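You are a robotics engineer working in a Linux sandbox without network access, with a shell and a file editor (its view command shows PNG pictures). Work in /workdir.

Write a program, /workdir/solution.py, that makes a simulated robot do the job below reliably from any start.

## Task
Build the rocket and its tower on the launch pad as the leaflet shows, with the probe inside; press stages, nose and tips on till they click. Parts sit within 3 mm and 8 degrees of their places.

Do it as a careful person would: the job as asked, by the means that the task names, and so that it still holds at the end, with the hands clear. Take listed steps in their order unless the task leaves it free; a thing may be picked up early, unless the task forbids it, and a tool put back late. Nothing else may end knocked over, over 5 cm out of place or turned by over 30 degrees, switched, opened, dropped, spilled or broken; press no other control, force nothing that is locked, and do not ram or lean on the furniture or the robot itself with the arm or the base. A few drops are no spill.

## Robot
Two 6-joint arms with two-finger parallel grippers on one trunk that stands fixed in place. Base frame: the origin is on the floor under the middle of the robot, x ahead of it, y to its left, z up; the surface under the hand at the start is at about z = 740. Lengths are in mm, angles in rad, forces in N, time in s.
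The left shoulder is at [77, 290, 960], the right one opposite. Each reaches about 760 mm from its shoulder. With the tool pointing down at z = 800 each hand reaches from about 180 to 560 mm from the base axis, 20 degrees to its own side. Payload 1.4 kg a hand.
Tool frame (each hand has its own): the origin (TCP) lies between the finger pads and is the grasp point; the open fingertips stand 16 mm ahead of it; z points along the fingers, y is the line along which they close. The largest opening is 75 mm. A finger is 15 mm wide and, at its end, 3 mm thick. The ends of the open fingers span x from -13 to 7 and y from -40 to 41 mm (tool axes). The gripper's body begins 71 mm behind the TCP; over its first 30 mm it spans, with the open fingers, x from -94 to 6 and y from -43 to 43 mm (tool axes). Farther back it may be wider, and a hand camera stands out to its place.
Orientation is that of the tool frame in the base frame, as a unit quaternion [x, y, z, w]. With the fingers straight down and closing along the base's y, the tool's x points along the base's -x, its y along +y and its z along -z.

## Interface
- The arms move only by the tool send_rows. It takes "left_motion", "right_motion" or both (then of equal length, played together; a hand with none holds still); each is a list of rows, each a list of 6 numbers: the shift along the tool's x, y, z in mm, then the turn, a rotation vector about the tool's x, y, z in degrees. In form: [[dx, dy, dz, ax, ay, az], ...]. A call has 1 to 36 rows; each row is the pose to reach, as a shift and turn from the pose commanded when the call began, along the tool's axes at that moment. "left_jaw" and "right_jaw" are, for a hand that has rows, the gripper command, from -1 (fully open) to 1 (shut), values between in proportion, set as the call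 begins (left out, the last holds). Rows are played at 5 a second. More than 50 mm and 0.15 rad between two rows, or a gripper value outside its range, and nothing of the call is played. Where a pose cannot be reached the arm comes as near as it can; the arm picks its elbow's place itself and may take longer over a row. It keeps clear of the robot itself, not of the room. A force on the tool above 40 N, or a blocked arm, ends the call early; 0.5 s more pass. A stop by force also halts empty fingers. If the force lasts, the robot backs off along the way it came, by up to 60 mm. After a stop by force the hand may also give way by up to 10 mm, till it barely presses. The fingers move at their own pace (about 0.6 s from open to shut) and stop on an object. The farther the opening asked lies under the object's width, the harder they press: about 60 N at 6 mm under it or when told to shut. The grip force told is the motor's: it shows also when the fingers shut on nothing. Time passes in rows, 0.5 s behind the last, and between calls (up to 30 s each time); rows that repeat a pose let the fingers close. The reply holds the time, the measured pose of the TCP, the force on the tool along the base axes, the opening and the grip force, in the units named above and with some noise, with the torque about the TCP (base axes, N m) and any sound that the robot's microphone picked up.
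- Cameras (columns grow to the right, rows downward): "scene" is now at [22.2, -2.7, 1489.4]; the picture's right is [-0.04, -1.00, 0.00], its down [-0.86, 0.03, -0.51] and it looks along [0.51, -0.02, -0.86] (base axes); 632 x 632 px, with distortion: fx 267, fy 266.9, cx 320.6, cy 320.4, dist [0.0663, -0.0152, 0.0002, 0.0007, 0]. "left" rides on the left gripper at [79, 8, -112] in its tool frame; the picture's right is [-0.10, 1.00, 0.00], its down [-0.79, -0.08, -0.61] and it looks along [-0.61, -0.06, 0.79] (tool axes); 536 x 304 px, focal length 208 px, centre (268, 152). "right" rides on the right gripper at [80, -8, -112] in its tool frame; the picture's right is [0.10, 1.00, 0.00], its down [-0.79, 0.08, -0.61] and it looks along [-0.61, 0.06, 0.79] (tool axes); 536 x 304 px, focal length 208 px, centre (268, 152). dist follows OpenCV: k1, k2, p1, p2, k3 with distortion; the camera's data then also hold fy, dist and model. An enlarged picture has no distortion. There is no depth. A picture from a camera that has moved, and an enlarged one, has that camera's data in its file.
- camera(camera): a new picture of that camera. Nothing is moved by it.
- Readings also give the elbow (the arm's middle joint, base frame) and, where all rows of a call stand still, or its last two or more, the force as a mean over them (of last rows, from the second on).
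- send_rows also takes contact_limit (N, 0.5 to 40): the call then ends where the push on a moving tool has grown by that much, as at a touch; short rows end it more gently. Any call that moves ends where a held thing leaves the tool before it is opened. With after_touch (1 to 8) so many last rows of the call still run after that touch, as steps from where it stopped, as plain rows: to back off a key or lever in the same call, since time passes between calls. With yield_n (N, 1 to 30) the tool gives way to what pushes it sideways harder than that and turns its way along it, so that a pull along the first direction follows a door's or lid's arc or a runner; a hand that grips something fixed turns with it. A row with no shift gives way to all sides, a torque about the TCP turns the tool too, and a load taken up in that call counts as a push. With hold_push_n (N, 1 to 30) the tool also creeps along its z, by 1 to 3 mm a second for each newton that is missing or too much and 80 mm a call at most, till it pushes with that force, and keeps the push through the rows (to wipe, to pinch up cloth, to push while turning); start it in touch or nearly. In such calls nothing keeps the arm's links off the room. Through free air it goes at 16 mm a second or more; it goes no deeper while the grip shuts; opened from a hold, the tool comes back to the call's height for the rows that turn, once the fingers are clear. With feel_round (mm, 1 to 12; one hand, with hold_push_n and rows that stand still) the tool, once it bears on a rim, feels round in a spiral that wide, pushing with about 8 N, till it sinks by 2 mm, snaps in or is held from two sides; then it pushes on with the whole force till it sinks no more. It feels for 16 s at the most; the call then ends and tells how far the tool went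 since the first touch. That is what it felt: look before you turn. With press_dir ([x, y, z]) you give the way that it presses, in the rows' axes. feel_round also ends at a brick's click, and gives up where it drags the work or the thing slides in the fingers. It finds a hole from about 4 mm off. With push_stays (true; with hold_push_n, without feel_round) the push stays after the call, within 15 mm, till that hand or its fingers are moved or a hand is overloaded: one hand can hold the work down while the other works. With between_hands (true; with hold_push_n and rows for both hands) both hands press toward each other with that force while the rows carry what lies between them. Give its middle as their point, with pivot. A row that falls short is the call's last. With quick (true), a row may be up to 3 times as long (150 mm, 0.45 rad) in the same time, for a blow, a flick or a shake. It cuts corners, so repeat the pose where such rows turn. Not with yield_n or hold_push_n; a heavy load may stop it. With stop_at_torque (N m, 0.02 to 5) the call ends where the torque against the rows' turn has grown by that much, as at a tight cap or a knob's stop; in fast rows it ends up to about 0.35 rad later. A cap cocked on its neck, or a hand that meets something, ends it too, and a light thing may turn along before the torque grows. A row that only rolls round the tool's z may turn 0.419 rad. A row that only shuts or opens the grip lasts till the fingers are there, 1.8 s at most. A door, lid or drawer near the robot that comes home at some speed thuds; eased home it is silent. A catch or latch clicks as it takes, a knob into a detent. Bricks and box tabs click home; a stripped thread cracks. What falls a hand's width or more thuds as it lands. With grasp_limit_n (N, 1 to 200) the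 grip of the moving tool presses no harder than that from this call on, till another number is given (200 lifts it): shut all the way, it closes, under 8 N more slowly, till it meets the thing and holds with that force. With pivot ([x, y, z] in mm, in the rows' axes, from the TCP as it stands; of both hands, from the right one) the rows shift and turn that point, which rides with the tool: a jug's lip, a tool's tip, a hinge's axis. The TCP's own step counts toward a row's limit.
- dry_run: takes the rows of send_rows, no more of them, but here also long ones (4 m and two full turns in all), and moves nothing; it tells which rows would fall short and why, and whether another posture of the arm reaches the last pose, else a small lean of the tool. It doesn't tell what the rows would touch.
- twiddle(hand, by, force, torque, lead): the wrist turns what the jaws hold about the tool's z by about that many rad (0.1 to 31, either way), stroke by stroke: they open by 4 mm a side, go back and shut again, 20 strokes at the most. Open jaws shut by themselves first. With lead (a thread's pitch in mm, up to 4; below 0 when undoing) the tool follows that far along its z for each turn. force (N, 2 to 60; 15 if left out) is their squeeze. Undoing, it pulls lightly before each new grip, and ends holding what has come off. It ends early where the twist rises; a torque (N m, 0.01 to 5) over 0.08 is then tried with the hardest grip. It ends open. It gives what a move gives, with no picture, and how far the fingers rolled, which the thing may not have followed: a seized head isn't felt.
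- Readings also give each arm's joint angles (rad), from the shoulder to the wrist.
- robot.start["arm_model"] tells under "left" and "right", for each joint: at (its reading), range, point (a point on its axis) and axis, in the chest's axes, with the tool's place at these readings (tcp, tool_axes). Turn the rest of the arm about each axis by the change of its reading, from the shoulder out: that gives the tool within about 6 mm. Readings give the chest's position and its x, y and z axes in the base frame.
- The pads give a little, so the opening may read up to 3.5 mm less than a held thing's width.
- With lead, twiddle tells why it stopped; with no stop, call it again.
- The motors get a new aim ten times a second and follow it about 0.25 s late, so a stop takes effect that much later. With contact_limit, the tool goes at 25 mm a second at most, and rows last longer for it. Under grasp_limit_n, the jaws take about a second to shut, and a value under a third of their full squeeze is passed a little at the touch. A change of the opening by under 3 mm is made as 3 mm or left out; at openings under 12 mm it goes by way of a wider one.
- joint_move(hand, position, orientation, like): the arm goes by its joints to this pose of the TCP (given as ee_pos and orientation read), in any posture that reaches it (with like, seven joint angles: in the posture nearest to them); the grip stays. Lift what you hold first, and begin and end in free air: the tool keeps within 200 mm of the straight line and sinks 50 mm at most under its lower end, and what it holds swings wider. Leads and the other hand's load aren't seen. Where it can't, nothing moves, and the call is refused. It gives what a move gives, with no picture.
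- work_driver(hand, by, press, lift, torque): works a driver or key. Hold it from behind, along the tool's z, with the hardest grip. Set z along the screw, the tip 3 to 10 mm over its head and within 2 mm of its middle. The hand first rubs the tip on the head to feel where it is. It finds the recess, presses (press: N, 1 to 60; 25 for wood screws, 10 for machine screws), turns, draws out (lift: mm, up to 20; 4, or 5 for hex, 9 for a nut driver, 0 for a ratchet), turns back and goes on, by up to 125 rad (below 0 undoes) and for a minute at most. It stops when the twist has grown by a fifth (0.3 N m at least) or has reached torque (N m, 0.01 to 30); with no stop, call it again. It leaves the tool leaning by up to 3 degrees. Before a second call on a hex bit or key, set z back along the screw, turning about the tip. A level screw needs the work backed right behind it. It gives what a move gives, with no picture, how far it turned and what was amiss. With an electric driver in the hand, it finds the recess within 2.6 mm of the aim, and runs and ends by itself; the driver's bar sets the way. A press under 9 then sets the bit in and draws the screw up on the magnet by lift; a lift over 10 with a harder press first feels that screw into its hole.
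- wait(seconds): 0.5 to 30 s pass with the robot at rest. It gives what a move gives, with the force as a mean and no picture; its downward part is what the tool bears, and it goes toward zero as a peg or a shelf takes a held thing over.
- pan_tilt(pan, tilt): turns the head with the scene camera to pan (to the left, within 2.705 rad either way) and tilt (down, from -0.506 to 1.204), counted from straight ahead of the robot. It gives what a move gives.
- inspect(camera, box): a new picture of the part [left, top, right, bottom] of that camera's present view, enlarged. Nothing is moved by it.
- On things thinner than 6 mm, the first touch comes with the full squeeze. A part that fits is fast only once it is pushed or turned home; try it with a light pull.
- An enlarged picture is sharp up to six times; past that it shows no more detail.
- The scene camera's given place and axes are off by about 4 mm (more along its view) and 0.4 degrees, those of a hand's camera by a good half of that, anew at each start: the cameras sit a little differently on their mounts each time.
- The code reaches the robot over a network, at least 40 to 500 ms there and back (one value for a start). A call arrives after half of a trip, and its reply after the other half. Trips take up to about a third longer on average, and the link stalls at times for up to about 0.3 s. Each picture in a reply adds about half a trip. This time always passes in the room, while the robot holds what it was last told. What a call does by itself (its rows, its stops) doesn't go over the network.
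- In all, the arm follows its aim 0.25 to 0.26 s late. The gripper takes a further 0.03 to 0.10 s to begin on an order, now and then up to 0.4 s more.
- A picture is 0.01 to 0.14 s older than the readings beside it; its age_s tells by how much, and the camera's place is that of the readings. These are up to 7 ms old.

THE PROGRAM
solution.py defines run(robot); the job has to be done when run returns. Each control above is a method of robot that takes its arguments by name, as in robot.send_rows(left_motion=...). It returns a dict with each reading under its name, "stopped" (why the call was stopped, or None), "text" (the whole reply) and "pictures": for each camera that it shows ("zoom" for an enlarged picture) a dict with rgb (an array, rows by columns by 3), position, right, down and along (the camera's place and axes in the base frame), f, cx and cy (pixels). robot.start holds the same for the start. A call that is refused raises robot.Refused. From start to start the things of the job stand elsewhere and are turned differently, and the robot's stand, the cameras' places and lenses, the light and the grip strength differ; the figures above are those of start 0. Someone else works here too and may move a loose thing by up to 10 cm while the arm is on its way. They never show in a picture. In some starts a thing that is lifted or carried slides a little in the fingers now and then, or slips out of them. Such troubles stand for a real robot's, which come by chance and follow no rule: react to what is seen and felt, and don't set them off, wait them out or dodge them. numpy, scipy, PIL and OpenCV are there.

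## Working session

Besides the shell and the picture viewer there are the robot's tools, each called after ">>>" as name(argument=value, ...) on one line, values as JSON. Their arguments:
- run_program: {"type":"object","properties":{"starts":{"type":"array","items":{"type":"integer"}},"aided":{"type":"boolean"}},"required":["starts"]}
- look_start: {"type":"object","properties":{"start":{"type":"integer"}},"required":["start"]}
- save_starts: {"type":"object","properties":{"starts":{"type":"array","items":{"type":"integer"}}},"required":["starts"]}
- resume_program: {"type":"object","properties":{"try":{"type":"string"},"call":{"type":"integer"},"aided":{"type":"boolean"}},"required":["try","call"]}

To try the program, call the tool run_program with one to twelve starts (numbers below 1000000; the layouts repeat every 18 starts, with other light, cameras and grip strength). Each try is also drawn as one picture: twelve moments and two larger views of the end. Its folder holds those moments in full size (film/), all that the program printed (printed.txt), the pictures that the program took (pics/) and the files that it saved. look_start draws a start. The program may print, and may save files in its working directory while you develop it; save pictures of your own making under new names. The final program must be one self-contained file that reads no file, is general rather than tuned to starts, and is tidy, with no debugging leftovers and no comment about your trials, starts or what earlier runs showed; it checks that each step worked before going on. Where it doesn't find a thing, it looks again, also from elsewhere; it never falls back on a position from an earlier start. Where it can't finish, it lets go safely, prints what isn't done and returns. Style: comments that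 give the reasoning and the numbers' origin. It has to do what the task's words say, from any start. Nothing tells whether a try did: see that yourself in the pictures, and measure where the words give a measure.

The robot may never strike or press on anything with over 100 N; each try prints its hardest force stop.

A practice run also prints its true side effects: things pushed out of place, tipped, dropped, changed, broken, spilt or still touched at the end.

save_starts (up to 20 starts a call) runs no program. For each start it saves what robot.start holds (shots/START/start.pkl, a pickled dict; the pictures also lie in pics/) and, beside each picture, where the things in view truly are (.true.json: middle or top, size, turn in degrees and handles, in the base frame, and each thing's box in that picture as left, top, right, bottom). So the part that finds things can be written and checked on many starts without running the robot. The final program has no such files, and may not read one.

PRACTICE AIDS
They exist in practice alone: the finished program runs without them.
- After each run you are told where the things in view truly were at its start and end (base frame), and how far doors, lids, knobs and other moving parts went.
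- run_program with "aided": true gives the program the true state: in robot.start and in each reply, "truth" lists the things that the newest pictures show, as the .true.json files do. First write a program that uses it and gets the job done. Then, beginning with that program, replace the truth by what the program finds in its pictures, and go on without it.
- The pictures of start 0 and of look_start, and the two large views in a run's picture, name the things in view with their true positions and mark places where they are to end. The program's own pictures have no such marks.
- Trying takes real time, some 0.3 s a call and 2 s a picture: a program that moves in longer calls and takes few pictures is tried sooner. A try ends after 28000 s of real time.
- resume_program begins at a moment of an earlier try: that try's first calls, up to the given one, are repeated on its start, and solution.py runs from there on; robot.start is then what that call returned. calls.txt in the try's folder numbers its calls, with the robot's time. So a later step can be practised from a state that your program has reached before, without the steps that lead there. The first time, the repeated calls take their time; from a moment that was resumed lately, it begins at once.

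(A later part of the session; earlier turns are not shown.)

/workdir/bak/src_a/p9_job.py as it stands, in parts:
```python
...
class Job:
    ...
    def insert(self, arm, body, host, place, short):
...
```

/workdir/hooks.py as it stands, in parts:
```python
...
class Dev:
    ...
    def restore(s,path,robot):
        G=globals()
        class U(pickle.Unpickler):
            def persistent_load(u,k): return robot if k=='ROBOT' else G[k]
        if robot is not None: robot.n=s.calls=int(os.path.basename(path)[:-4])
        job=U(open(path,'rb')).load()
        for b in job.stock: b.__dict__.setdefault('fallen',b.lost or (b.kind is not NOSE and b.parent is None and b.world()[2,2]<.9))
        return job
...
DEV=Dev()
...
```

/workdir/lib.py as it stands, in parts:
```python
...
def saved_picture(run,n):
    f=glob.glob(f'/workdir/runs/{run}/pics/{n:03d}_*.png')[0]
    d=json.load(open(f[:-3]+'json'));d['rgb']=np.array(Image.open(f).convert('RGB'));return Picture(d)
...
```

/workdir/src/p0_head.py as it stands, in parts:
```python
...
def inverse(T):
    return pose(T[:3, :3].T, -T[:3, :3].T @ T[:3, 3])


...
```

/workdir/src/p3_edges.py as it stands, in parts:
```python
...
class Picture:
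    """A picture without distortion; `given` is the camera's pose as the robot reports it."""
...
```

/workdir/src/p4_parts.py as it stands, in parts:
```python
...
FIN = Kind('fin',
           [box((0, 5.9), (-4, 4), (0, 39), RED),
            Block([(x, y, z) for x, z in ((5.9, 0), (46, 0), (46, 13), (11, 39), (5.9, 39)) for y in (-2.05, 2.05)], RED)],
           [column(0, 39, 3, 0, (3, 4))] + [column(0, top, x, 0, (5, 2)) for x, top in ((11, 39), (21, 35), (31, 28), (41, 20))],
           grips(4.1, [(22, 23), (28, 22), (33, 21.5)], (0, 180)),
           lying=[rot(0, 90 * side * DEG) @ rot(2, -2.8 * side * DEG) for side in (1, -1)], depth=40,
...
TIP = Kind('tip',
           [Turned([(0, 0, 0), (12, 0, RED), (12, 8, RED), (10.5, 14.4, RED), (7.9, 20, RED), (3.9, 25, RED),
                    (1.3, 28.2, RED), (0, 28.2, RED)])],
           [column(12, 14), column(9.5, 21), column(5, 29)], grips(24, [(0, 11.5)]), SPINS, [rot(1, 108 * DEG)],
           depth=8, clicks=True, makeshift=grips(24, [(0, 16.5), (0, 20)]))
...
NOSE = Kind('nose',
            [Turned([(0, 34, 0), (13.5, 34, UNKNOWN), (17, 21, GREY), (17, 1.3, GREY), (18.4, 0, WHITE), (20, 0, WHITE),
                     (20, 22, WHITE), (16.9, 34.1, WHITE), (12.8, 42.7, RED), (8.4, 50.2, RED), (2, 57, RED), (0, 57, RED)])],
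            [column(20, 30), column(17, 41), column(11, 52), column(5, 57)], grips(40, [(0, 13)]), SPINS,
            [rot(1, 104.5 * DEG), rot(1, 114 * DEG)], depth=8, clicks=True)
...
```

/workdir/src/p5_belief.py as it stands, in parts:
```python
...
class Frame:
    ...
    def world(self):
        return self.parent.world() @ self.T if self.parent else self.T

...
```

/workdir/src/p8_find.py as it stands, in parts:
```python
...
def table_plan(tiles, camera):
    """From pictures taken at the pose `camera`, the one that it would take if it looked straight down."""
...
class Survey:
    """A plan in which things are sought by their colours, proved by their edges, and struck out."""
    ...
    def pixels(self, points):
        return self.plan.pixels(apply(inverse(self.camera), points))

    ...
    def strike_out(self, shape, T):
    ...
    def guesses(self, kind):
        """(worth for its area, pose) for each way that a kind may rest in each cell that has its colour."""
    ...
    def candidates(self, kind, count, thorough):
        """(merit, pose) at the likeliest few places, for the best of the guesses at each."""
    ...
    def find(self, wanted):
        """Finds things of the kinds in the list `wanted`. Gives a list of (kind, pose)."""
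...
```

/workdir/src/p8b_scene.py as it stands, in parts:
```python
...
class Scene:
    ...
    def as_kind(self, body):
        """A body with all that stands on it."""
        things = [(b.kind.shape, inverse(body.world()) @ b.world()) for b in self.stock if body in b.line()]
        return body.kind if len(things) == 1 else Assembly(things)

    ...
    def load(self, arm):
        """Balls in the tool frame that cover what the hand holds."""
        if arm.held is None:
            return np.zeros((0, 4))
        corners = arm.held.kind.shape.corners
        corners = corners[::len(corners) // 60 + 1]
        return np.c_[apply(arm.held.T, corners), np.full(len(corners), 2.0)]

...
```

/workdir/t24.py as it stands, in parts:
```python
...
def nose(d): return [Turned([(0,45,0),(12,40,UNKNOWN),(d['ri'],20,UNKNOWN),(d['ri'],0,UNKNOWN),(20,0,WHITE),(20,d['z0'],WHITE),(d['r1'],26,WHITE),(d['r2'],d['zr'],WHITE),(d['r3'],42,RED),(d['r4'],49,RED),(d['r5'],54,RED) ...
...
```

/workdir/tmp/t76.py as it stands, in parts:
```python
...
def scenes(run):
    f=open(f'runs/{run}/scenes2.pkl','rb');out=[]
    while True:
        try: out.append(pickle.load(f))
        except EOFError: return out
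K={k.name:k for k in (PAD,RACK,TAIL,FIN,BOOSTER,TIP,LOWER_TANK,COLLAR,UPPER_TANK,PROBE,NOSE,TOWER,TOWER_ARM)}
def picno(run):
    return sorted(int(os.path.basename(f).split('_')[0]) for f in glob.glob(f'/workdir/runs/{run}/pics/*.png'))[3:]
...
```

```bash
cd /workdir; grep -n "found tip\|found tail" runs/044_start95/log.txt | cut -c1-200; cat src/p8_find.py; ls runs/044_start95 runs/044_start95/ov | head -30; cat m.py
```

```text
4:  found tip [ 352.56 -247.09  740.  ] 1.0 was -
7:  found tip [ 402.91 -248.35  754.44] -0.31 was -
11:  found tip [ 363.07 -437.17  740.  ] 1.0 was -
17:  found tail [ 686.51 -106.41  740.  ] 1.0 was -
19:  found tip [ 509.56 -499.38  740.  ] 1.0 was -
52:  found tail [ 696.21 -165.17  740.  ] 1.0 was [ 689.91 -112.88  739.99]
578:  found tip [ 414.76 -257.58  740.  ] 1.0 was [ 406.4  -253.73  753.91]
# ---------------------------------------------------------------------------
# Finding things: enlarged pictures from the head are joined into one plan of the table
# ---------------------------------------------------------------------------

# All that the arms can reach (mm), and behind it what stands up from there; a pixel is 1 mm.
PLAN_X, PLAN_Y = (160, 870), (-700, 700)
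ON_TABLE = spread((0.02, 0.02, 4), (3, 3, 0.1))
TUMBLED = spread((8, 8, 8), (4, 4, 4))      # what has fallen may have come to lean on something


def table_plan(tiles, camera):
    """From pictures taken at the pose `camera`, the one that it would take if it looked straight down."""
    eye = camera[:3, 3]
    size = int(np.ptp(PLAN_Y)), int(np.ptp(PLAN_X))
    plan = Picture(dict(rgb=np.zeros((size[1], size[0], 3)), f=eye[2] - TABLE_Z, position=eye,
                        cx=PLAN_Y[1] - eye[1], cy=PLAN_X[1] - eye[0],
                        right=(0, -1, 0), down=(-1, 0, 0), along=(0, 0, -1)))
    plan.turn, plan.faintest, plan.any_colour = inverse(camera) @ plan.given, 0.2, False
    total = 1e-6
    for tile in tiles:
        H = plan.lens() @ plan.turn[:3, :3].T @ np.linalg.inv(tile.lens())
        inset = np.minimum.outer(*(np.minimum(np.arange(n), np.arange(n)[::-1]) for n in tile.size[::-1]))
        weight = cv2.warpPerspective(inset.astype(np.float32) ** 2, H, size)[..., None]
        plan.rgb += weight * cv2.warpPerspective(cv2.GaussianBlur(tile.rgb, (0, 0), 0.6), H, size)
        total += weight
    plan.rgb /= total
    # The table's wood fills most of the plan, and so tells the colour of the light.
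    warm = plan.rgb[..., 0] > 1.3 * plan.rgb[..., 2] + 20
    if warm.sum() < 2000:
        raise Setback('the table does not show')
    plan.rgb *= TOPS[WOOD] / np.median(plan.rgb[warm], axis=0)
    return plan


def likeness(rgb, colour):
    """How well each pixel passes for a colour in some light, from 0 to 1."""
    dark = 0.7 * WALLS[colour]
    span = 1.25 * TOPS[colour] - dark
    expected = dark + np.clip((rgb - dark) @ span / (span @ span), 0, 1)[..., None] * span
    off = np.linalg.norm(rgb - expected, axis=-1) / (0.1 * np.linalg.norm(expected, axis=-1) + 8)
    return 1 / (1 + off ** 4)


def liking(T):
    """From above, a lying cone can look like a standing one; most parts stand."""
    return 1.0 if T[2, 2] > 0.99 else 0.75


class Survey:
    """A plan in which things are sought by their colours, proved by their edges, and struck out."""

    def __init__(self, plan, rng, pad, fallen):
        self.plan, self.camera, self.rng = plan, plan.given, rng
        self.pad, self.fallen = pad, fallen     # the pad's pose if it is known; the kinds of which one has been dropped
        self.eye = self.camera[:3, 3]
        rgb = cv2.GaussianBlur(plan.rgb, (0, 0), 0.8)
        # Of the parts, only the yellow lattice of the tower has no one colour.
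        self.like = np.array([likeness(rgb, colour or YELLOW) for colour in range(len(TOPS))])
        self.unexplained = np.ones(rgb.shape[:2], np.float32)
        self.things = []
        self.notes = []  # dev
        wood = cv2.morphologyEx((self.like[WOOD] > 0.5).astype(np.uint8), cv2.MORPH_OPEN, np.ones((9, 9)))
        if not wood.any():
            raise Setback('the table does not show')
        outline = max(cv2.findContours(wood, cv2.RETR_EXTERNAL, cv2.CHAIN_APPROX_SIMPLE)[0], key=cv2.contourArea)
        self.table = cv2.fillConvexPoly(np.zeros_like(wood), cv2.convexHull(outline), 1)
        # Where parts may stand: among the wood, with the notches closed that they make in its outline.
        # The far half keeps its wide notches: the leaflet stands there, with pictures of parts on it.
        wood = cv2.morphologyEx(cv2.fillPoly(np.zeros_like(wood), [outline], 1), cv2.MORPH_CLOSE, np.ones((75, 75)))
        wood[len(wood) // 2:] = self.table[len(wood) // 2:]
        self.ground = cv2.erode(wood, np.ones((9, 9)))

    def pixels(self, points):
        return self.plan.pixels(apply(inverse(self.camera), points))

    def points(self, pixels, z=TABLE_Z):
        rays = self.plan.rays(np.reshape(pixels, (-1, 2))) @ self.camera[:3, :3].T
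        return self.eye + rays * (z - self.eye[2]) / rays[:, 2:]

    def draw(self, shape, T, step=None):
        """Pixels on a thing and just round it (as wood), their heights, colours and area each."""
        corners = np.clip(self.pixels(apply(T, shape.corners)), -100, self.plan.size + 100)
        step = step or max(np.sqrt(np.prod(np.ptp(corners, axis=0))) / 15, 1)
        grid = np.meshgrid(*(np.arange(a - 2 * step, b + 2 * step, step)
                             for a, b in zip(corners.min(0).round(), corners.max(0))))
        pixels = np.stack(grid, -1).reshape(-1, 2)
        rays = self.plan.rays(pixels) @ self.camera[:3, :3].T
        depth, which, colour, _ = cast([(shape, T)], self.eye, rays)
        near = cv2.dilate((which == 0).reshape(grid[0].shape).astype(np.uint8), np.ones((3, 3))).ravel() > 0
        return pixels[near], (self.eye[2] + depth * rays[:, 2])[near], colour[near], step ** 2

    def strike_out(self, shape, T):
        self.things.append((shape, T))
        pixels, _, colour, _ = self.draw(shape, T, 1)
        keep = self.plan.inside(pixels) & (colour != WOOD)
        u, v = pixels[keep].astype(int).T
        explained = np.zeros_like(self.unexplained)
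        explained[v, u] = np.minimum(2 * self.like[colour[keep], v, u], 1)
        self.unexplained *= 1 - cv2.dilate(explained, np.ones((4, 4)))

    def worth(self, shape, T, shifts):
        """For each shift of a thing: the area (mm2) that it explains, less twice what gainsays it."""
        pixels, z, colour, area = self.draw(shape, T)
        scale = self.plan.f / (self.eye[2] - z)
        moved = pixels + (shifts @ self.camera[:2, :2])[:, None] * scale[:, None]
        u, v = np.moveaxis(np.clip(moved + 0.5, 0, self.plan.size - 1).astype(int), -1, 0)
        like, wood = self.like[colour, v, u], self.like[WOOD, v, u]
        gain = np.where(colour == WOOD, like - 0.8, np.where(colour == UNKNOWN, like, like - (1 - like) * (0.5 + wood)))
        return (gain * self.unexplained[v, u]).sum(1) * area, (colour != WOOD).sum() * area

    def onto_pad(self, shape, T):
        """What seems to lie on the table within the pad's outline lies on the pad, nearer to the camera."""
        ray = apply(T, shape.centre) - self.eye
        raised = shift(*ray * PAD_TOP / ray[2]) @ T
        if self.pad is not None and distances(apply(raised, shape.centre) * [1, 1, 0], PAD.room(self.pad)) == 0:
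            return raised
        return T

    def guesses(self, kind):
        """(worth for its area, pose) for each way that a kind may rest in each cell that has its colour."""
        found = []
        for rest in kind.rests_after_fall if kind in self.fallen else kind.rests:
            period = 360 // len(kind.alike) if abs(rest[2, 2]) > 0.99 else 360
            rest = shift(*-apply(rest, kind.shape.centre)[:2], 0) @ rest
            colours = self.draw(kind.shape, on_table(450, 0) @ rest)[2]
            main = np.bincount(colours[colours != WOOD]).argmax()
            coloured = (self.like[main] > np.maximum(self.like[WOOD], 0.5)) * self.unexplained
            v, u = np.nonzero(cv2.blur(coloured, (15, 15))[::4, ::4] > 0.18)
            places = self.points(4 * np.c_[u, v], apply(rest, kind.shape.centre)[2] + TABLE_Z)[:, :2]
            u, v = np.clip(self.pixels(np.c_[places, np.full(len(places), TABLE_Z)]), 0, self.plan.size - 1).astype(int).T
            places = places[self.ground[v, u] > 0]
            cells = (places // 70) @ [100, 1]
            for cell in np.unique(cells):
                middle = places[cells == cell].mean(0)
                shifts = places[cells == cell] - middle
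                for yaw in np.arange(0, period, 15) * DEG:
                    worth, area = self.worth(kind.shape, on_table(*middle, yaw) @ rest, shifts)
                    if worth.max() > 0.05 * area:
                        T = on_table(*middle + shifts[worth.argmax()], yaw) @ rest
                        found.append((worth.max() / area * liking(rest), self.onto_pad(kind.shape, T)))
        return found

    def prove(self, kind, T, sigma=ON_TABLE):
        """Fits a guess to the edges. Gives its pose and its merit: its worth, scaled down by the edges not met."""
        pivot = shift(*apply(T, kind.shape.centre))
        if kind in (PAD, RACK):
            # These are guessed at coarsely, and are so long that the camera's error along its view shows in their size.
            sigma = sigma + spread(0, (3, 3, 8))
        fit = Fit(self.plan, self.camera, [(kind.shape, T)] + self.things, [0], pivot, np.diag(sigma ** 2), self.rng)
        # One view tells little of its distance: its lowest corner is kept where it was.
        sunk = np.diff([apply(pose, kind.shape.corners)[:, 2].min() for pose in (fit.poses()[0], T)])
        ray = pivot[:3, 3] - self.eye
        T = shift(*ray * sunk / ray[2]) @ fit.poses()[0]
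        worth, area = self.worth(kind.shape, T, np.zeros((1, 2)))
        # Only its faint inner edges tell which way round the pad lies.
        share = fit.plain_share if kind is PAD else fit.share
        self.last = worth[0] / area, share  # dev
        return worth[0] * share ** 2 * liking(T) * (share > 0.45 and worth[0] > 0.15 * area), T

    def candidates(self, kind, count, thorough):
        """(merit, pose) at the likeliest few places, for the best of the guesses at each."""
        guesses = sorted(self.guesses(kind), key=lambda guess: -guess[0])
        found = []
        while guesses and len(found) < count:
            centres = np.array([apply(T, kind.shape.centre) for _, T in guesses])
            here = np.linalg.norm(centres - centres[0], axis=1) < 25
            tries = [T for (worth, T), near in zip(guesses, here) if near and worth > 0.7 * guesses[0][0]]
            standing, lying, upended = ([T for T in tries if int(T[2, 2] / 0.99) == up] for up in (1, 0, -1))
            lying = lying[:3]
            options = [self.prove(kind, T) for T in standing[:5] + lying + upended[:3]]
            if thorough and len(found) < 3 and guesses[0][0] > 0.25:
                # The tail may have rolled its slots any way.
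                rolls = np.arange(0, 90, 15) * DEG if kind is TAIL else (0, 0)
                options += [self.prove(kind, T @ rot(2, roll), TUMBLED) for T in lying for roll in rolls]
            found.append(max(options, key=lambda option: option[0]))
            guesses = [guess for guess, near in zip(guesses, here) if not near]
        return found

    def find(self, wanted):
        """Finds things of the kinds in the list `wanted`. Gives a list of (kind, pose)."""
        wanted, found = list(wanted), []
        for kinds, spare, thorough in (({PAD}, 4, False), (set(wanted), 4, False), (set(wanted), 12, True)):
            options = [(merit, kind, T) for kind in dict.fromkeys(wanted) if kind in kinds
                       for merit, T in self.candidates(kind, wanted.count(kind) + spare, thorough) if merit > 0]
            while options:
                options.sort(key=lambda option: option[0])
                merit, kind, T = options.pop()
                # What was struck out meanwhile may have taken its colours, or hidden its edges.
                fresh, T = self.prove(kind, T, 0.3 * ON_TABLE) if kind in wanted else (0, T)
                if fresh > 0.7 * merit:
                    self.notes.append(self.last)  # dev
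                    self.strike_out(kind.shape, T)
                    wanted.remove(kind)
                    found.append((kind, T))
                elif fresh > 0:
                    options.append((fresh, kind, T))
        return found

    def clutter(self):
        """Columns for whatever else is on the table, from the near edges of its outline. They rise in steps
        at 15 degrees from upright: the leaflet leans back by about 25, and parts may stand close before it."""
        foreign = (self.like[WOOD] < 0.3).astype(np.uint8) & cv2.erode(self.table, np.ones((15, 15)))
        for shape, T in self.things:
            outline = cv2.convexHull(self.pixels(apply(T, shape.corners)).round().astype(np.int32))
            cv2.polylines(cv2.fillConvexPoly(foreign, outline, 0), [outline], True, 0, 9)
        foreign[PLAN_X[1] - 260:] = 0       # the robot's own frame shows there
        foreign = cv2.morphologyEx(foreign, cv2.MORPH_OPEN, np.ones((11, 11)))
        columns = []
        for outline in cv2.findContours(foreign, cv2.RETR_EXTERNAL, cv2.CHAIN_APPROX_SIMPLE)[0]:
            corners = self.points(cv2.approxPolyDP(cv2.convexHull(outline), 2, True))[:, :2]
            size = np.ptp(corners, axis=0).max()
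            for a, b in zip(corners, np.roll(corners, 1, 0)):
                middle, inward = (a + b) / 2, unit(b - a)[::-1] * [1, -1]
                inward *= np.sign(inward @ (corners.mean(0) - middle))
                if inward @ unit(middle - self.eye[:2]) > 0.2:
                    columns += [(*middle + (back + 10) * inward, np.arctan2(*(b - a)[::-1]), np.linalg.norm(b - a) / 2,
                                 10, 0, TABLE_Z + top)
                                for back, top in ((0, 45), (12, 110), (30, 200), (55, 350)) if top < 2.5 * size]
        return np.array(columns).reshape(-1, 7)

    def spots(self):
        """A grid of places well inside the table, where a part may be put down."""
        inner = cv2.erode(self.table, np.ones((81, 81)), borderValue=0)
        v, u = np.nonzero(inner[::20, ::20])
        return self.points(20 * np.c_[u, v])


runs/044_start95:
calls.txt
ck
film
film.png
log.txt
ov
pics
printed.txt
scenes2.pkl
solution.py
tiles.pkl
trace.pkl

runs/044_start95/ov:
001.jpg
002.jpg
003.jpg
004.jpg
005.jpg
006.jpg
007.jpg
008.jpg
009.jpg
010.jpg
011.jpg
012.jpg
013.jpg
014.jpg
015.jpg
import sys,cv2,numpy as np
run=sys.argv[1];ims=[cv2.imread(f'runs/{run}/ov/{int(n):03d}.jpg') for n in sys.argv[2:]]
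W=max(i.shape[1] for i in ims);H=max(i.shape[0] for i in ims)
ims=[cv2.copyMakeBorder(i,0,H-i.shape[0],0,W-i.shape[1],0) for i in ims]
if len(ims)%2: ims.append(0*ims[0])
out=np.vstack([np.hstack(ims[k:k+2]) for k in range(0,len(ims),2)])
s=min(1,1300/out.shape[1]);cv2.imwrite('tmp/m.png',cv2.resize(out,None,fx=s,fy=s,interpolation=cv2.INTER_AREA))
```

```bash
cd /workdir; python3 -c "
import cv2
im=cv2.imread('runs/044_start95/ov/001.jpg');print(im.shape)
# plan px: u=700-y, v=870-x
u,v=700+257,870-415
c=im[v-70:v+90,u-90:u+70]
a=cv2.resize(c,None,fx=4,fy=4,interpolation=cv2.INTER_CUBIC)
b=cv2.imread('runs/044_start95/ov/106.jpg');b=cv2.resize(b,None,fx=640/b.shape[0]*.6,fy=640/b.shape[0]*.6)
import numpy as np
b=cv2.copyMakeBorder(b,0,640-b.shape[0],0,0,0)
cv2.imwrite('tmp/m.png',np.hstack([a,b]))
"; grep -n "rests" src/p4_parts.py | head -20
```

```text
(710, 1400, 3)
61:        self.rests = [np.eye(4)] + [self.resting(R) for R in lying]
62:        self.rests_after_fall = self.rests + [self.resting(rot(0, np.pi))] * upends
90:    rests = alike = [np.eye(4)]
```

View /workdir/tmp/m.png

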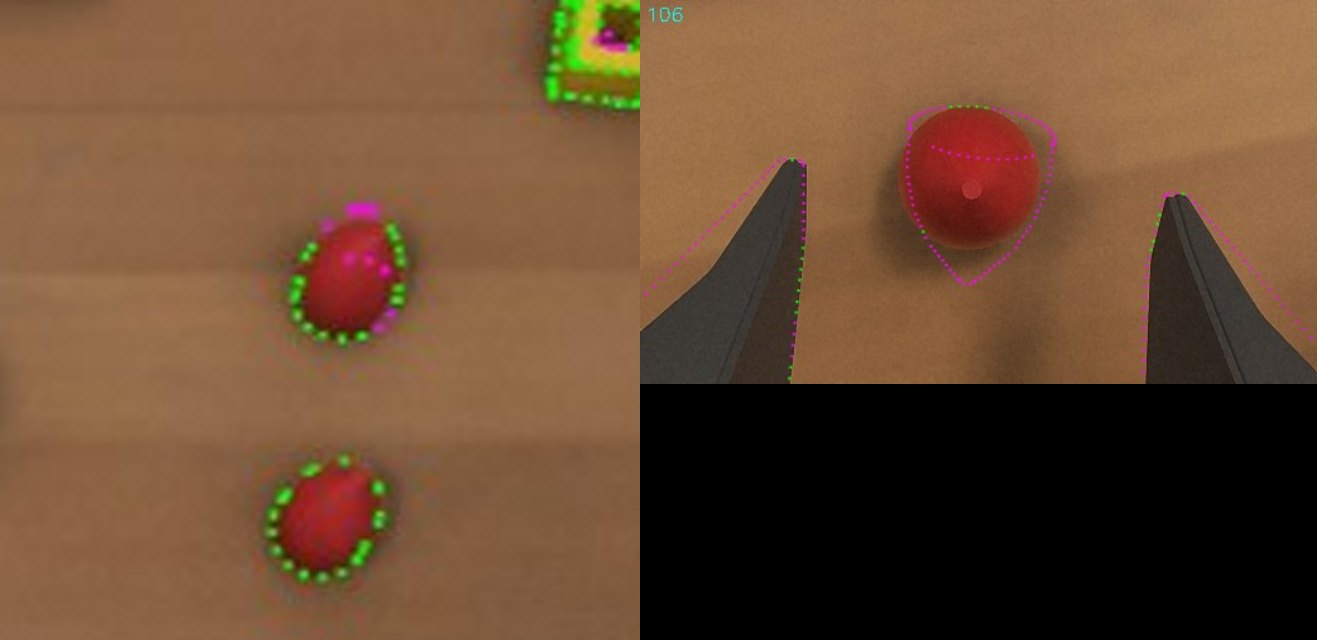

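```bash
cd /workdir; cat tmp/t76.py; cat lib.py; cat ed.py; ls runs/044_start95/ck | sort -n | tr '\n' ' '
```

```text
import sys;sys.path.insert(0,'/workdir')
from lib import *
def scenes(run):
    f=open(f'runs/{run}/scenes2.pkl','rb');out=[]
    while True:
        try: out.append(pickle.load(f))
        except EOFError: return out
K={k.name:k for k in (PAD,RACK,TAIL,FIN,BOOSTER,TIP,LOWER_TANK,COLLAR,UPPER_TANK,PROBE,NOSE,TOWER,TOWER_ARM)}
def picno(run):
    return sorted(int(os.path.basename(f).split('_')[0]) for f in glob.glob(f'/workdir/runs/{run}/pics/*.png'))[3:]
if __name__=='__main__':
  rng=np.random.default_rng(0)
  for run in sys.argv[1:]:
    nos=picno(run)
    for s in scenes(run):
        b=[(i,x) for i,x in enumerate(s['bodies']) if x[0]=='tail' and x[4] and x[4][0]>200 and not x[3]]
        if not b: continue
        i,x=b[0]
        pic=saved_picture(run,nos[s['pic']])
        T0=x[1];out=[]
        for roll in (np.arange(-4,5)*10 if abs(T0[2,2])<.7 else [0]):
            T=T0@rot(2,roll*DEG)
            th=[(K[y[0]].shape,T if j==i else y[1]) for j,y in enumerate(s['bodies'])]+[(sh,s['tool']@shift(0,sd*s['opening']/2,0)) for sh,sd in zip(FINGER_SHAPES,(1,-1))]+[(PALM_SHAPE,s['tool'])]
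            out.append(Fit(pic,s['cam'],th,[i],T,np.diag(spread((2,2,4),1)**2),rng).share)
        print(run,s['n'],round(T0[2,2],2),x[4][0],round(x[4][1],2),np.array(out))
import glob,pickle,time,os,sys
for _f in sorted(glob.glob('/workdir/src/p*.py'))+['/workdir/hooks.py']: exec(compile(open(_f).read(),_f,'exec'))
np.set_printoptions(precision=2,suppress=True,linewidth=170)
DEV.f=sys.stdout;DEV.save=False
import json
def saved_picture(run,n):
    f=glob.glob(f'/workdir/runs/{run}/pics/{n:03d}_*.png')[0]
    d=json.load(open(f[:-3]+'json'));d['rgb']=np.array(Image.open(f).convert('RGB'));return Picture(d)
def saved_plan(run,job,first):
    """the survey whose tiles begin at or after call `first`"""
    tiles=[];n=first
    zooms=sorted(int(os.path.basename(f)[:3]) for f in glob.glob(f'/workdir/runs/{run}/pics/*_zoom.png'))
    for n in zooms:
        if n>=first and all(n+k in zooms for k in range(10)):
            while n in zooms: tiles.append(saved_picture(run,n));n+=1
            return table_plan(tiles,job.head.world())
def sub(path, old, new, count=1):
    s=open(path).read()
    assert s.count(old)>=1, (path, old)
    open(path,'w').write(s.replace(old,new,count))
def between(path, start, end, new):
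    s=open(path).read()
    a=s.index(start);b=s.index(end,a) if end else len(s)
    open(path,'w').write(s[:a]+new+s[b:])
27.pkl 43.pkl 54.pkl 76.pkl 86.pkl 114.pkl 123.pkl 162.pkl 171.pkl 197.pkl 209.pkl 219.pkl 231.pkl 254.pkl 264.pkl 291.pkl 301.pkl 319.pkl 329.pkl 347.pkl 357.pkl 375.pkl 392.pkl 408.pkl 424.pkl 431.pkl 437.pkl 443.pkl 452.pkl 477.pkl 488.pkl 512.pkl 522.pkl 543.pkl 552.pkl 583.pkl 593.pkl 616.pkl 626.pkl 637.pkl 647.pkl 673.pkl 683.pkl 705.pkl 715.pkl 734.pkl 744.pkl 769.pkl 779.pkl 795.pkl 805.pkl 833.pkl 847.pkl 854.pkl 887.pkl 896.pkl 904.pkl 910.pkl 926.pkl 
```

```bash
cd /workdir; cat > tmp/t81.py <<'E'
import sys;sys.path.insert(0,'/workdir');sys.path.insert(0,'/workdir/tmp')
from t76 import *
run='044_start95';nos=picno(run);S={s['n']:s for s in scenes(run)}
job=DEV.restore(f'runs/{run}/ck/375.pkl',None)
for n in (107,111,119,122,125):
    s=S[n];pic=saved_picture(run,nos[s['pic']])
    plan=table_plan([pic],s['cam'])
    sv=Survey(plan,job.rng,job.pad.world(),set())
    for name,T,*_ in s['bodies']:
        if not (name=='tip' and abs(T[0,3]-406)<15): sv.strike_out(K[name].shape,T)
    g=sorted(sv.guesses(TIP),key=lambda x:-x[0])
    px=sv.pixels(np.array([[414,-257,740.]]))[0].astype(int)
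    print(n,s['cam'][:3,3],len(g),[(round(w,2),T[:3,3].round(),round(T[2,2],2)) for w,T in g[:3]],'ground',sv.ground[px[1],px[0]],sv.table[px[1],px[0]])
    print('   ',[(round(m),T[:3,3].round(),round(T[2,2],2)) for m,T in sv.candidates(TIP,3,False)])
    if n==107:
        im=plan.rgb.clip(0,255).astype('u1');im[sv.ground==0]//=2;Image.fromarray(np.vstack([im[200:,500:],np.pad(pic.rgb.astype('u1'),((0,0),(0,900-536),(0,0)))])).save('tmp/m.png')
E
OMP_NUM_THREADS=1 python3 tmp/t81.py
```

```text
107 [ 405.77 -258.52  970.86] 35 [(np.float64(0.72), array([ 413., -257.,  740.]), np.float64(1.0)), (np.float64(0.34), array([ 408., -251.,  754.]), np.float64(-0.31)), (np.float64(0.32), array([ 410., -249.,  754.]), np.float64(-0.31))] ground 1 1
    [(0, array([ 413., -257.,  740.]), np.float64(1.0))]
111 [ 408.26 -258.35  972.96] 35 [(np.float64(0.73), array([ 413., -257.,  740.]), np.float64(1.0)), (np.float64(0.34), array([ 408., -251.,  754.]), np.float64(-0.31)), (np.float64(0.32), array([ 410., -249.,  754.]), np.float64(-0.31))] ground 1 1
    [(0, array([ 413., -257.,  740.]), np.float64(1.0))]
119 [ 330.04 -238.47  925.56] 37 [(np.float64(0.64), array([ 415., -255.,  740.]), np.float64(1.0)), (np.float64(0.46), array([ 407., -256.,  754.]), np.float64(-0.31)), (np.float64(0.46), array([ 407., -256.,  754.]), np.float64(-0.31))] ground 1 1
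    [(541, array([ 415., -257.,  740.]), np.float64(1.0))]
122 [ 296.42 -227.96  883.08] 43 [(np.float64(0.82), array([ 416., -257.,  740.]), np.float64(1.0)), (np.float64(0.63), array([ 407., -255.,  754.]), np.float64(-0.31)), (np.float64(0.53), array([ 403., -255.,  754.]), np.float64(-0.31))] ground 1 1
    [(753, array([ 416., -257.,  740.]), np.float64(1.0))]
125 [ 361.12 -246.01  980.7 ] 31 [(np.float64(0.67), array([ 414., -256.,  740.]), np.float64(1.0)), (np.float64(0.45), array([ 423., -263.,  754.]), np.float64(-0.31)), (np.float64(0.39), array([ 423., -253.,  754.]), np.float64(-0.31))] ground 1 1
    [(421, array([ 415., -258.,  740.]), np.float64(1.0))]
```

View /workdir/tmp/m.png

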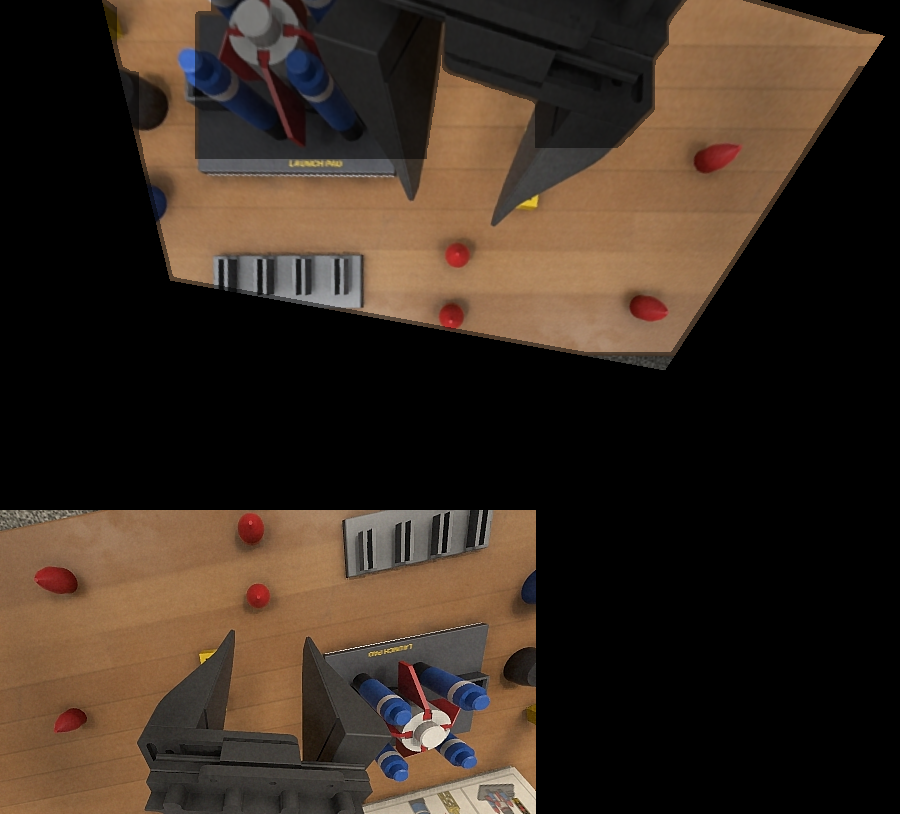

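```bash
cd /workdir; cat src/p1_shapes.py; grep -n "TIP = \|NOSE = " -A6 src/p4_parts.py
```

```text
# ---------------------------------------------------------------------------
# Shapes: turned solids and convex blocks, which rays can hit and which have edges
# ---------------------------------------------------------------------------

# Colours as the scene camera shows them in neutral light: on walls, which the wood tints, and on tops.
# UNKNOWN stands for whatever has no one colour (a lattice, print, the room). GLINT is gold that mirrors
# what is near: the head sees its colour, but no edge can be foretold on it.
(UNKNOWN, GLINT, WOOD, WHITE, RED, BLUE, BLACK, YELLOW, NAVY, SILVER, SLATE, GREY, RUBBER, GOLD) = range(14)
WALLS = np.array([(0, 0, 0), (135, 98, 31), (108, 77, 52), (159, 149, 143), (118, 36, 32), (41, 65, 121), (39, 32, 29),
                  (145, 111, 23), (40, 35, 44), (145, 144, 146), (64, 63, 68), (62, 60, 63), (35, 34, 35),
                  (135, 98, 31)], np.float32)
TOPS = np.array([(0, 0, 0), (205, 163, 74), (154, 113, 77), (220, 219, 218), (169, 44, 46), (51, 94, 180), (56, 55, 56),
                 (220, 183, 46), (36, 40, 66), (171, 170, 173), (92, 93, 101), (108, 106, 112), (48, 47, 48),
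                 (205, 163, 74)], np.float32)
EDGE_STEP = 1.6     # mm between the points at which an edge is looked for


def fractions(length):
    n = int(length / EDGE_STEP + 0.37) + 1
    return (np.arange(n) + 0.5) / n


class Turned:
    """A solid of revolution. Its outline runs from the axis at the bottom out, up and back in;
    each (radius, height, colour) gives the colour of the stretch that ends there."""

    def __init__(self, outline, at=(0, 0)):
        self.r, self.z, colour = np.array(outline, float).T
        self.colour = colour[1:].astype(int)
        self.at = np.array([at[0], at[1], 0.0])
        self.dr, self.dz = np.diff(self.r), np.diff(self.z)

    def fixed_edges(self):
        """Rings where the colour changes or the outline bends by over 20 degrees."""
        slope = np.arctan2(self.dz, self.dr)
        for k in range(1, len(self.dr)):
            if self.colour[k] != self.colour[k - 1] or abs(wrap(slope[k] - slope[k - 1])) > 20 * DEG:
                a = 2 * np.pi * fractions(2 * np.pi * self.r[k])
                c, s = np.cos(a), np.sin(a)
                yield (np.c_[self.r[k] * c, self.r[k] * s, self.z[k] + 0 * a] + self.at,
                       np.c_[-s, c, 0 * a])

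    def outline_edges(self, eye):
        """The lines along which the sight from `eye` grazes each conical stretch."""
        e = eye - self.at
        for r, z, dr, dz in zip(self.r, self.z, self.dr, self.dz):
            if dz < 1.5:
                continue
            cos = (r + dr * (e[2] - z) / dz) / (np.hypot(e[0], e[1]) + 1e-9)
            if abs(cos) < 1:
                s = fractions(np.hypot(dr, dz))[:, None]
                for a in np.arctan2(e[1], e[0]) + np.arccos(cos) * np.array([-1, 1]):
                    along = np.array([dr * np.cos(a), dr * np.sin(a), dz])
                    foot = np.array([r * np.cos(a), r * np.sin(a), z]) + self.at
                    yield foot + s * along, np.tile(unit(along), (len(s), 1))

    def hit(self, eye, rays):
        """For each ray: distance to the first face it meets, that face's normal and its colour."""
        e = eye - self.at
        dx, dy, dw = rays.T[:, :, None]
        r, z, dr = self.r[:-1], self.z[:-1], self.dr
        flat = np.abs(self.dz) < 0.05
        dz = np.where(flat, 1.0, self.dz)
        r0, r1 = r + dr * (e[2] - z) / dz, dr * dw / dz     # the cone's radius along the ray
        a, b = dx * dx + dy * dy - r1 * r1, e[0] * dx + e[1] * dy - r0 * r1
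        with np.errstate(invalid='ignore', divide='ignore'):
            root = np.sqrt(b * b - a * (e[0] ** 2 + e[1] ** 2 - r0 * r0))
            t = np.where(flat, (z - e[2]) / dw, (-b - np.sign(dz) * root) / a)
            s = np.where(flat, (np.hypot(e[0] + t * dx, e[1] + t * dy) - r) / (dr + 1e-9),
                         (e[2] + t * dw - z) / dz)
            t = np.where((s >= 0) & (s <= 1) & (t > 0), t, np.inf)
        k = t.argmin(1)
        t = t.min(1)
        out = unit(e[:2] + np.where(np.isfinite(t), t, 0)[:, None] * rays[:, :2])
        return t, unit(np.c_[out * self.dz[k, None], -dr[k]]), self.colour[k]

    def corners(self):
        a = np.arange(12) * np.pi / 6
        return np.vstack([np.c_[r * np.cos(a), r * np.sin(a), z + 0 * a]
                          for r, z in zip(self.r, self.z)]) + self.at


class Block:
    """The convex hull of some points, in one colour."""

    def __init__(self, points, colour):
        self.points, self.colour = np.array(points, float), colour
        self.hull = ConvexHull(self.points)
        self.planes = np.unique(self.hull.equations.round(5), axis=0)

    def fixed_edges(self):
        """Creases of over 20 degrees."""
        hull, ends = self.hull, []
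        for i, others in enumerate(hull.neighbors):
            for j in others[others > i]:
                if hull.equations[i, :3] @ hull.equations[j, :3] < np.cos(20 * DEG):
                    ends.append(sorted(set(hull.simplices[i]) & set(hull.simplices[j])))
        for a, b in self.points[sorted(ends)]:
            s = fractions(np.linalg.norm(b - a))[:, None]
            yield a + s * (b - a), np.tile(unit(b - a), (len(s), 1))

    def outline_edges(self, eye):
        return ()

    def hit(self, eye, rays):
        rate = rays @ self.planes[:, :3].T + 1e-12
        t = -(self.planes[:, :3] @ eye + self.planes[:, 3]) / rate
        entry = np.where(rate < 0, t, -np.inf)
        t_in, t_out = entry.max(1), np.where(rate > 0, t, np.inf).min(1)
        return (np.where((t_in < t_out) & (t_in > 0), t_in, np.inf),
                self.planes[entry.argmax(1), :3], np.full(len(rays), self.colour))

    def corners(self):
        return self.points


def box(xs, ys, zs, colour, place=np.eye(4)):
    return Block(apply(place, list(itertools.product(xs, ys, zs))), colour)


def prism(outline, zs, colour, place=np.eye(4)):
    return Block(apply(place, [(x, y, z) for x, y in outline for z in zs]), colour)


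def square_post(half, z0, z1, bevel, colour):
    """A square peg with a bevelled top."""
    return Block([(sx * h, sy * h, z) for sx in (-1, 1) for sy in (-1, 1)
                  for h, z in ((half, z0), (half, z1 - bevel), (half - bevel, z1))], colour)


QUARTERS = [rot(2, k * np.pi / 2) for k in range(4)]


class Shape:
    """Some solids that move together."""

    def __init__(self, solids):
        self.solids = solids
        self.corners = np.vstack([s.corners() for s in solids])
        self.centre = (self.corners.min(0) + self.corners.max(0)) / 2
        self.radius = np.linalg.norm(self.corners - self.centre, axis=1).max() + 0.5
        edges = [e for s in solids if np.any(s.colour != UNKNOWN) for e in s.fixed_edges()]
        self.fixed = [np.vstack(part) for part in zip(*edges)] if edges else [np.zeros((0, 3))] * 2

    def edges(self, eye):
        """Points on all edges that may show from `eye`, and the edges' directions there."""
        edges = [self.fixed] + [e for s in self.solids for e in s.outline_edges(eye)]
        return [np.vstack(part) for part in zip(*edges)]

    def hit(self, eye, rays):
        return first_hit([solid.hit(eye, rays) for solid in self.solids])


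def first_hit(hits):
    best, normal, colour = hits[0]
    for t, n, c in hits[1:]:
        nearer = t < best
        best[nearer], normal[nearer], colour[nearer] = t[nearer], n[nearer], c[nearer]
    return best, normal, colour


155:TIP = Kind('tip',
156-           [Turned([(0, 0, 0), (12, 0, RED), (12, 8, RED), (10.5, 14.4, RED), (7.9, 20, RED), (3.9, 25, RED),
157-                    (1.3, 28.2, RED), (0, 28.2, RED)])],
158-           [column(12, 14), column(9.5, 21), column(5, 29)], grips(24, [(0, 11.5)]), SPINS, [rot(1, 108 * DEG)],
159-           depth=8, clicks=True, makeshift=grips(24, [(0, 16.5), (0, 20)]))
160-LOWER_TANK = Kind('lower tank',
161-                  [Turned([(0, 0, 0), (24, 0, WHITE), (24, 30, WHITE), (24, 35, RED), (24, 37, WHITE),
--
179:NOSE = Kind('nose',
180-            [Turned([(0, 34, 0), (13.5, 34, UNKNOWN), (17, 21, GREY), (17, 1.3, GREY), (18.4, 0, WHITE), (20, 0, WHITE),
181-                     (20, 22, WHITE), (16.9, 34.1, WHITE), (12.8, 42.7, RED), (8.4, 50.2, RED), (2, 57, RED), (0, 57, RED)])],
182-            [column(20, 30), column(17, 41), column(11, 52), column(5, 57)], grips(40, [(0, 13)]), SPINS,
183-            [rot(1, 104.5 * DEG), rot(1, 114 * DEG)], depth=8, clicks=True)
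184-TOWER = Kind('tower',
185-             [box((-12, 12), (-12, 12), (0, 11), YELLOW), box((-12, 12), (-12, 12), (135, 140), YELLOW),
```

```bash
cd /workdir; grep -l "tiles.pkl" *.py tmp/*.py | xargs ls -lt | head -5; f=$(grep -l "tiles.pkl" *.py tmp/*.py | grep -v hooks | grep -v solution | xargs ls -t | head -1); echo $f; cat $f; ls runs/*/tiles.pkl | wc -l
```

```text
-rw-r--r-- 1 agent agent 150499 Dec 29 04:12 solution.py
-rw-r--r-- 1 agent agent   4481 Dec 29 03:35 hooks.py
-rw-r--r-- 1 agent agent   1056 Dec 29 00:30 tmp/t60.py
-rw-r--r-- 1 agent agent   1009 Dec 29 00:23 tmp/t61.py
-rw-r--r-- 1 agent agent    781 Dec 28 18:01 t38.py
tmp/t60.py
import sys;sys.path.insert(0,'/workdir')
from lib import *
import glob
from multiprocessing import Pool
np.set_printoptions(precision=1,suppress=True,linewidth=200)
def one(run):
    tiles=[Picture(t) for t in pickle.load(open(f'{run}/tiles.pkl','rb'))]
    cam=tiles[0].given@inverse(tiles[0].turn)
    plan=table_plan(tiles,cam)
    s=Survey(plan,np.random.default_rng(0))
    g=sorted(s.guesses(PAD),key=lambda g:-g[0])
    r=[]
    for w,T in g[:5]:
        m,T1=s.prove(PAD,T);r.append((m,s.last[1],T1,T))
    m,sh,T1,T=max(r,key=lambda x:x[0])
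    c=s.candidates(PAD,1)[0]
    return (run[5:],round(sh,2),round(np.degrees(yaw_of(c[1]))),round(max([x[1] for x in r if abs(yaw_of(x[2]))>1],default=0),2),round(T1[2,3],1))
runs={r.split('start')[1].split('/')[0]:r[:-10] for r in sorted(glob.glob('runs/0[23]*/tiles.pkl'))}
with Pool(2) as p: R=p.map(one,list(runs.values()))
print(len(R));print([tuple(map(float,r[1:4])) for r in sorted(R,key=lambda r:r[1]-r[3])][:14]);print(sorted(R,key=lambda r:r[1])[:5]);print({r[2] for r in R},{r[4] for r in R})
120
```

```bash
cd /workdir; cat > tmp/t82.py <<'E'
"""regression of the first survey over all saved tiles"""
import sys;sys.path.insert(0,'/workdir')
from lib import *
from multiprocessing import Pool
def one(run):
    tiles=[Picture(t) for t in pickle.load(open(f'{run}/tiles.pkl','rb'))]
    cam=tiles[0].given@inverse(tiles[0].turn)
    plan=table_plan(tiles,cam)
    job=DEV.restore('runs/044_start95/ck/27.pkl',None)
    kinds=[job.as_kind(b) for b in job.stock if b.kind is not FIN]
    s=Survey(plan,np.random.default_rng(0),None,set())
    found=s.find(kinds)
    odd=[]
    if len(found)!=len(kinds): odd.append(('missing',len(kinds)-len(found)))
    for k,T in found:
        name=getattr(k,'name','rack')
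        if (T[2,2]<.99)!=(name=='nose'): odd.append((name,T[:3,3].round(),round(T[2,2],2)))
    tips=[n[1] for (k,T),n in zip(found,s.notes) if k is TIP];nose=[n[1] for (k,T),n in zip(found,s.notes) if k is NOSE]
    return run,odd,min(tips),np.mean(tips),nose[0] if nose else 0
runs={r.split('start')[1].split('/')[0]:r[:-10] for r in sorted(glob.glob('runs/0[34]*/tiles.pkl')) if 'resum' not in r}
runs=[r for r in runs.values() if os.path.exists(r+'/ck') and min(int(f[:-4]) for f in os.listdir(r+'/ck'))<60]
with Pool(2) as p: R=p.map(one,runs)
print(len(R))
for r in R:
    if r[1]: print(r)
A=np.array([r[2:] for r in R]);print('min',A.min(0),'mean',A.mean(0))
E
time OMP_NUM_THREADS=1 timeout 570 python3 tmp/t82.py
```

```text
real	9m30.010s
user	0m0.524s
sys	0m0.032s
```

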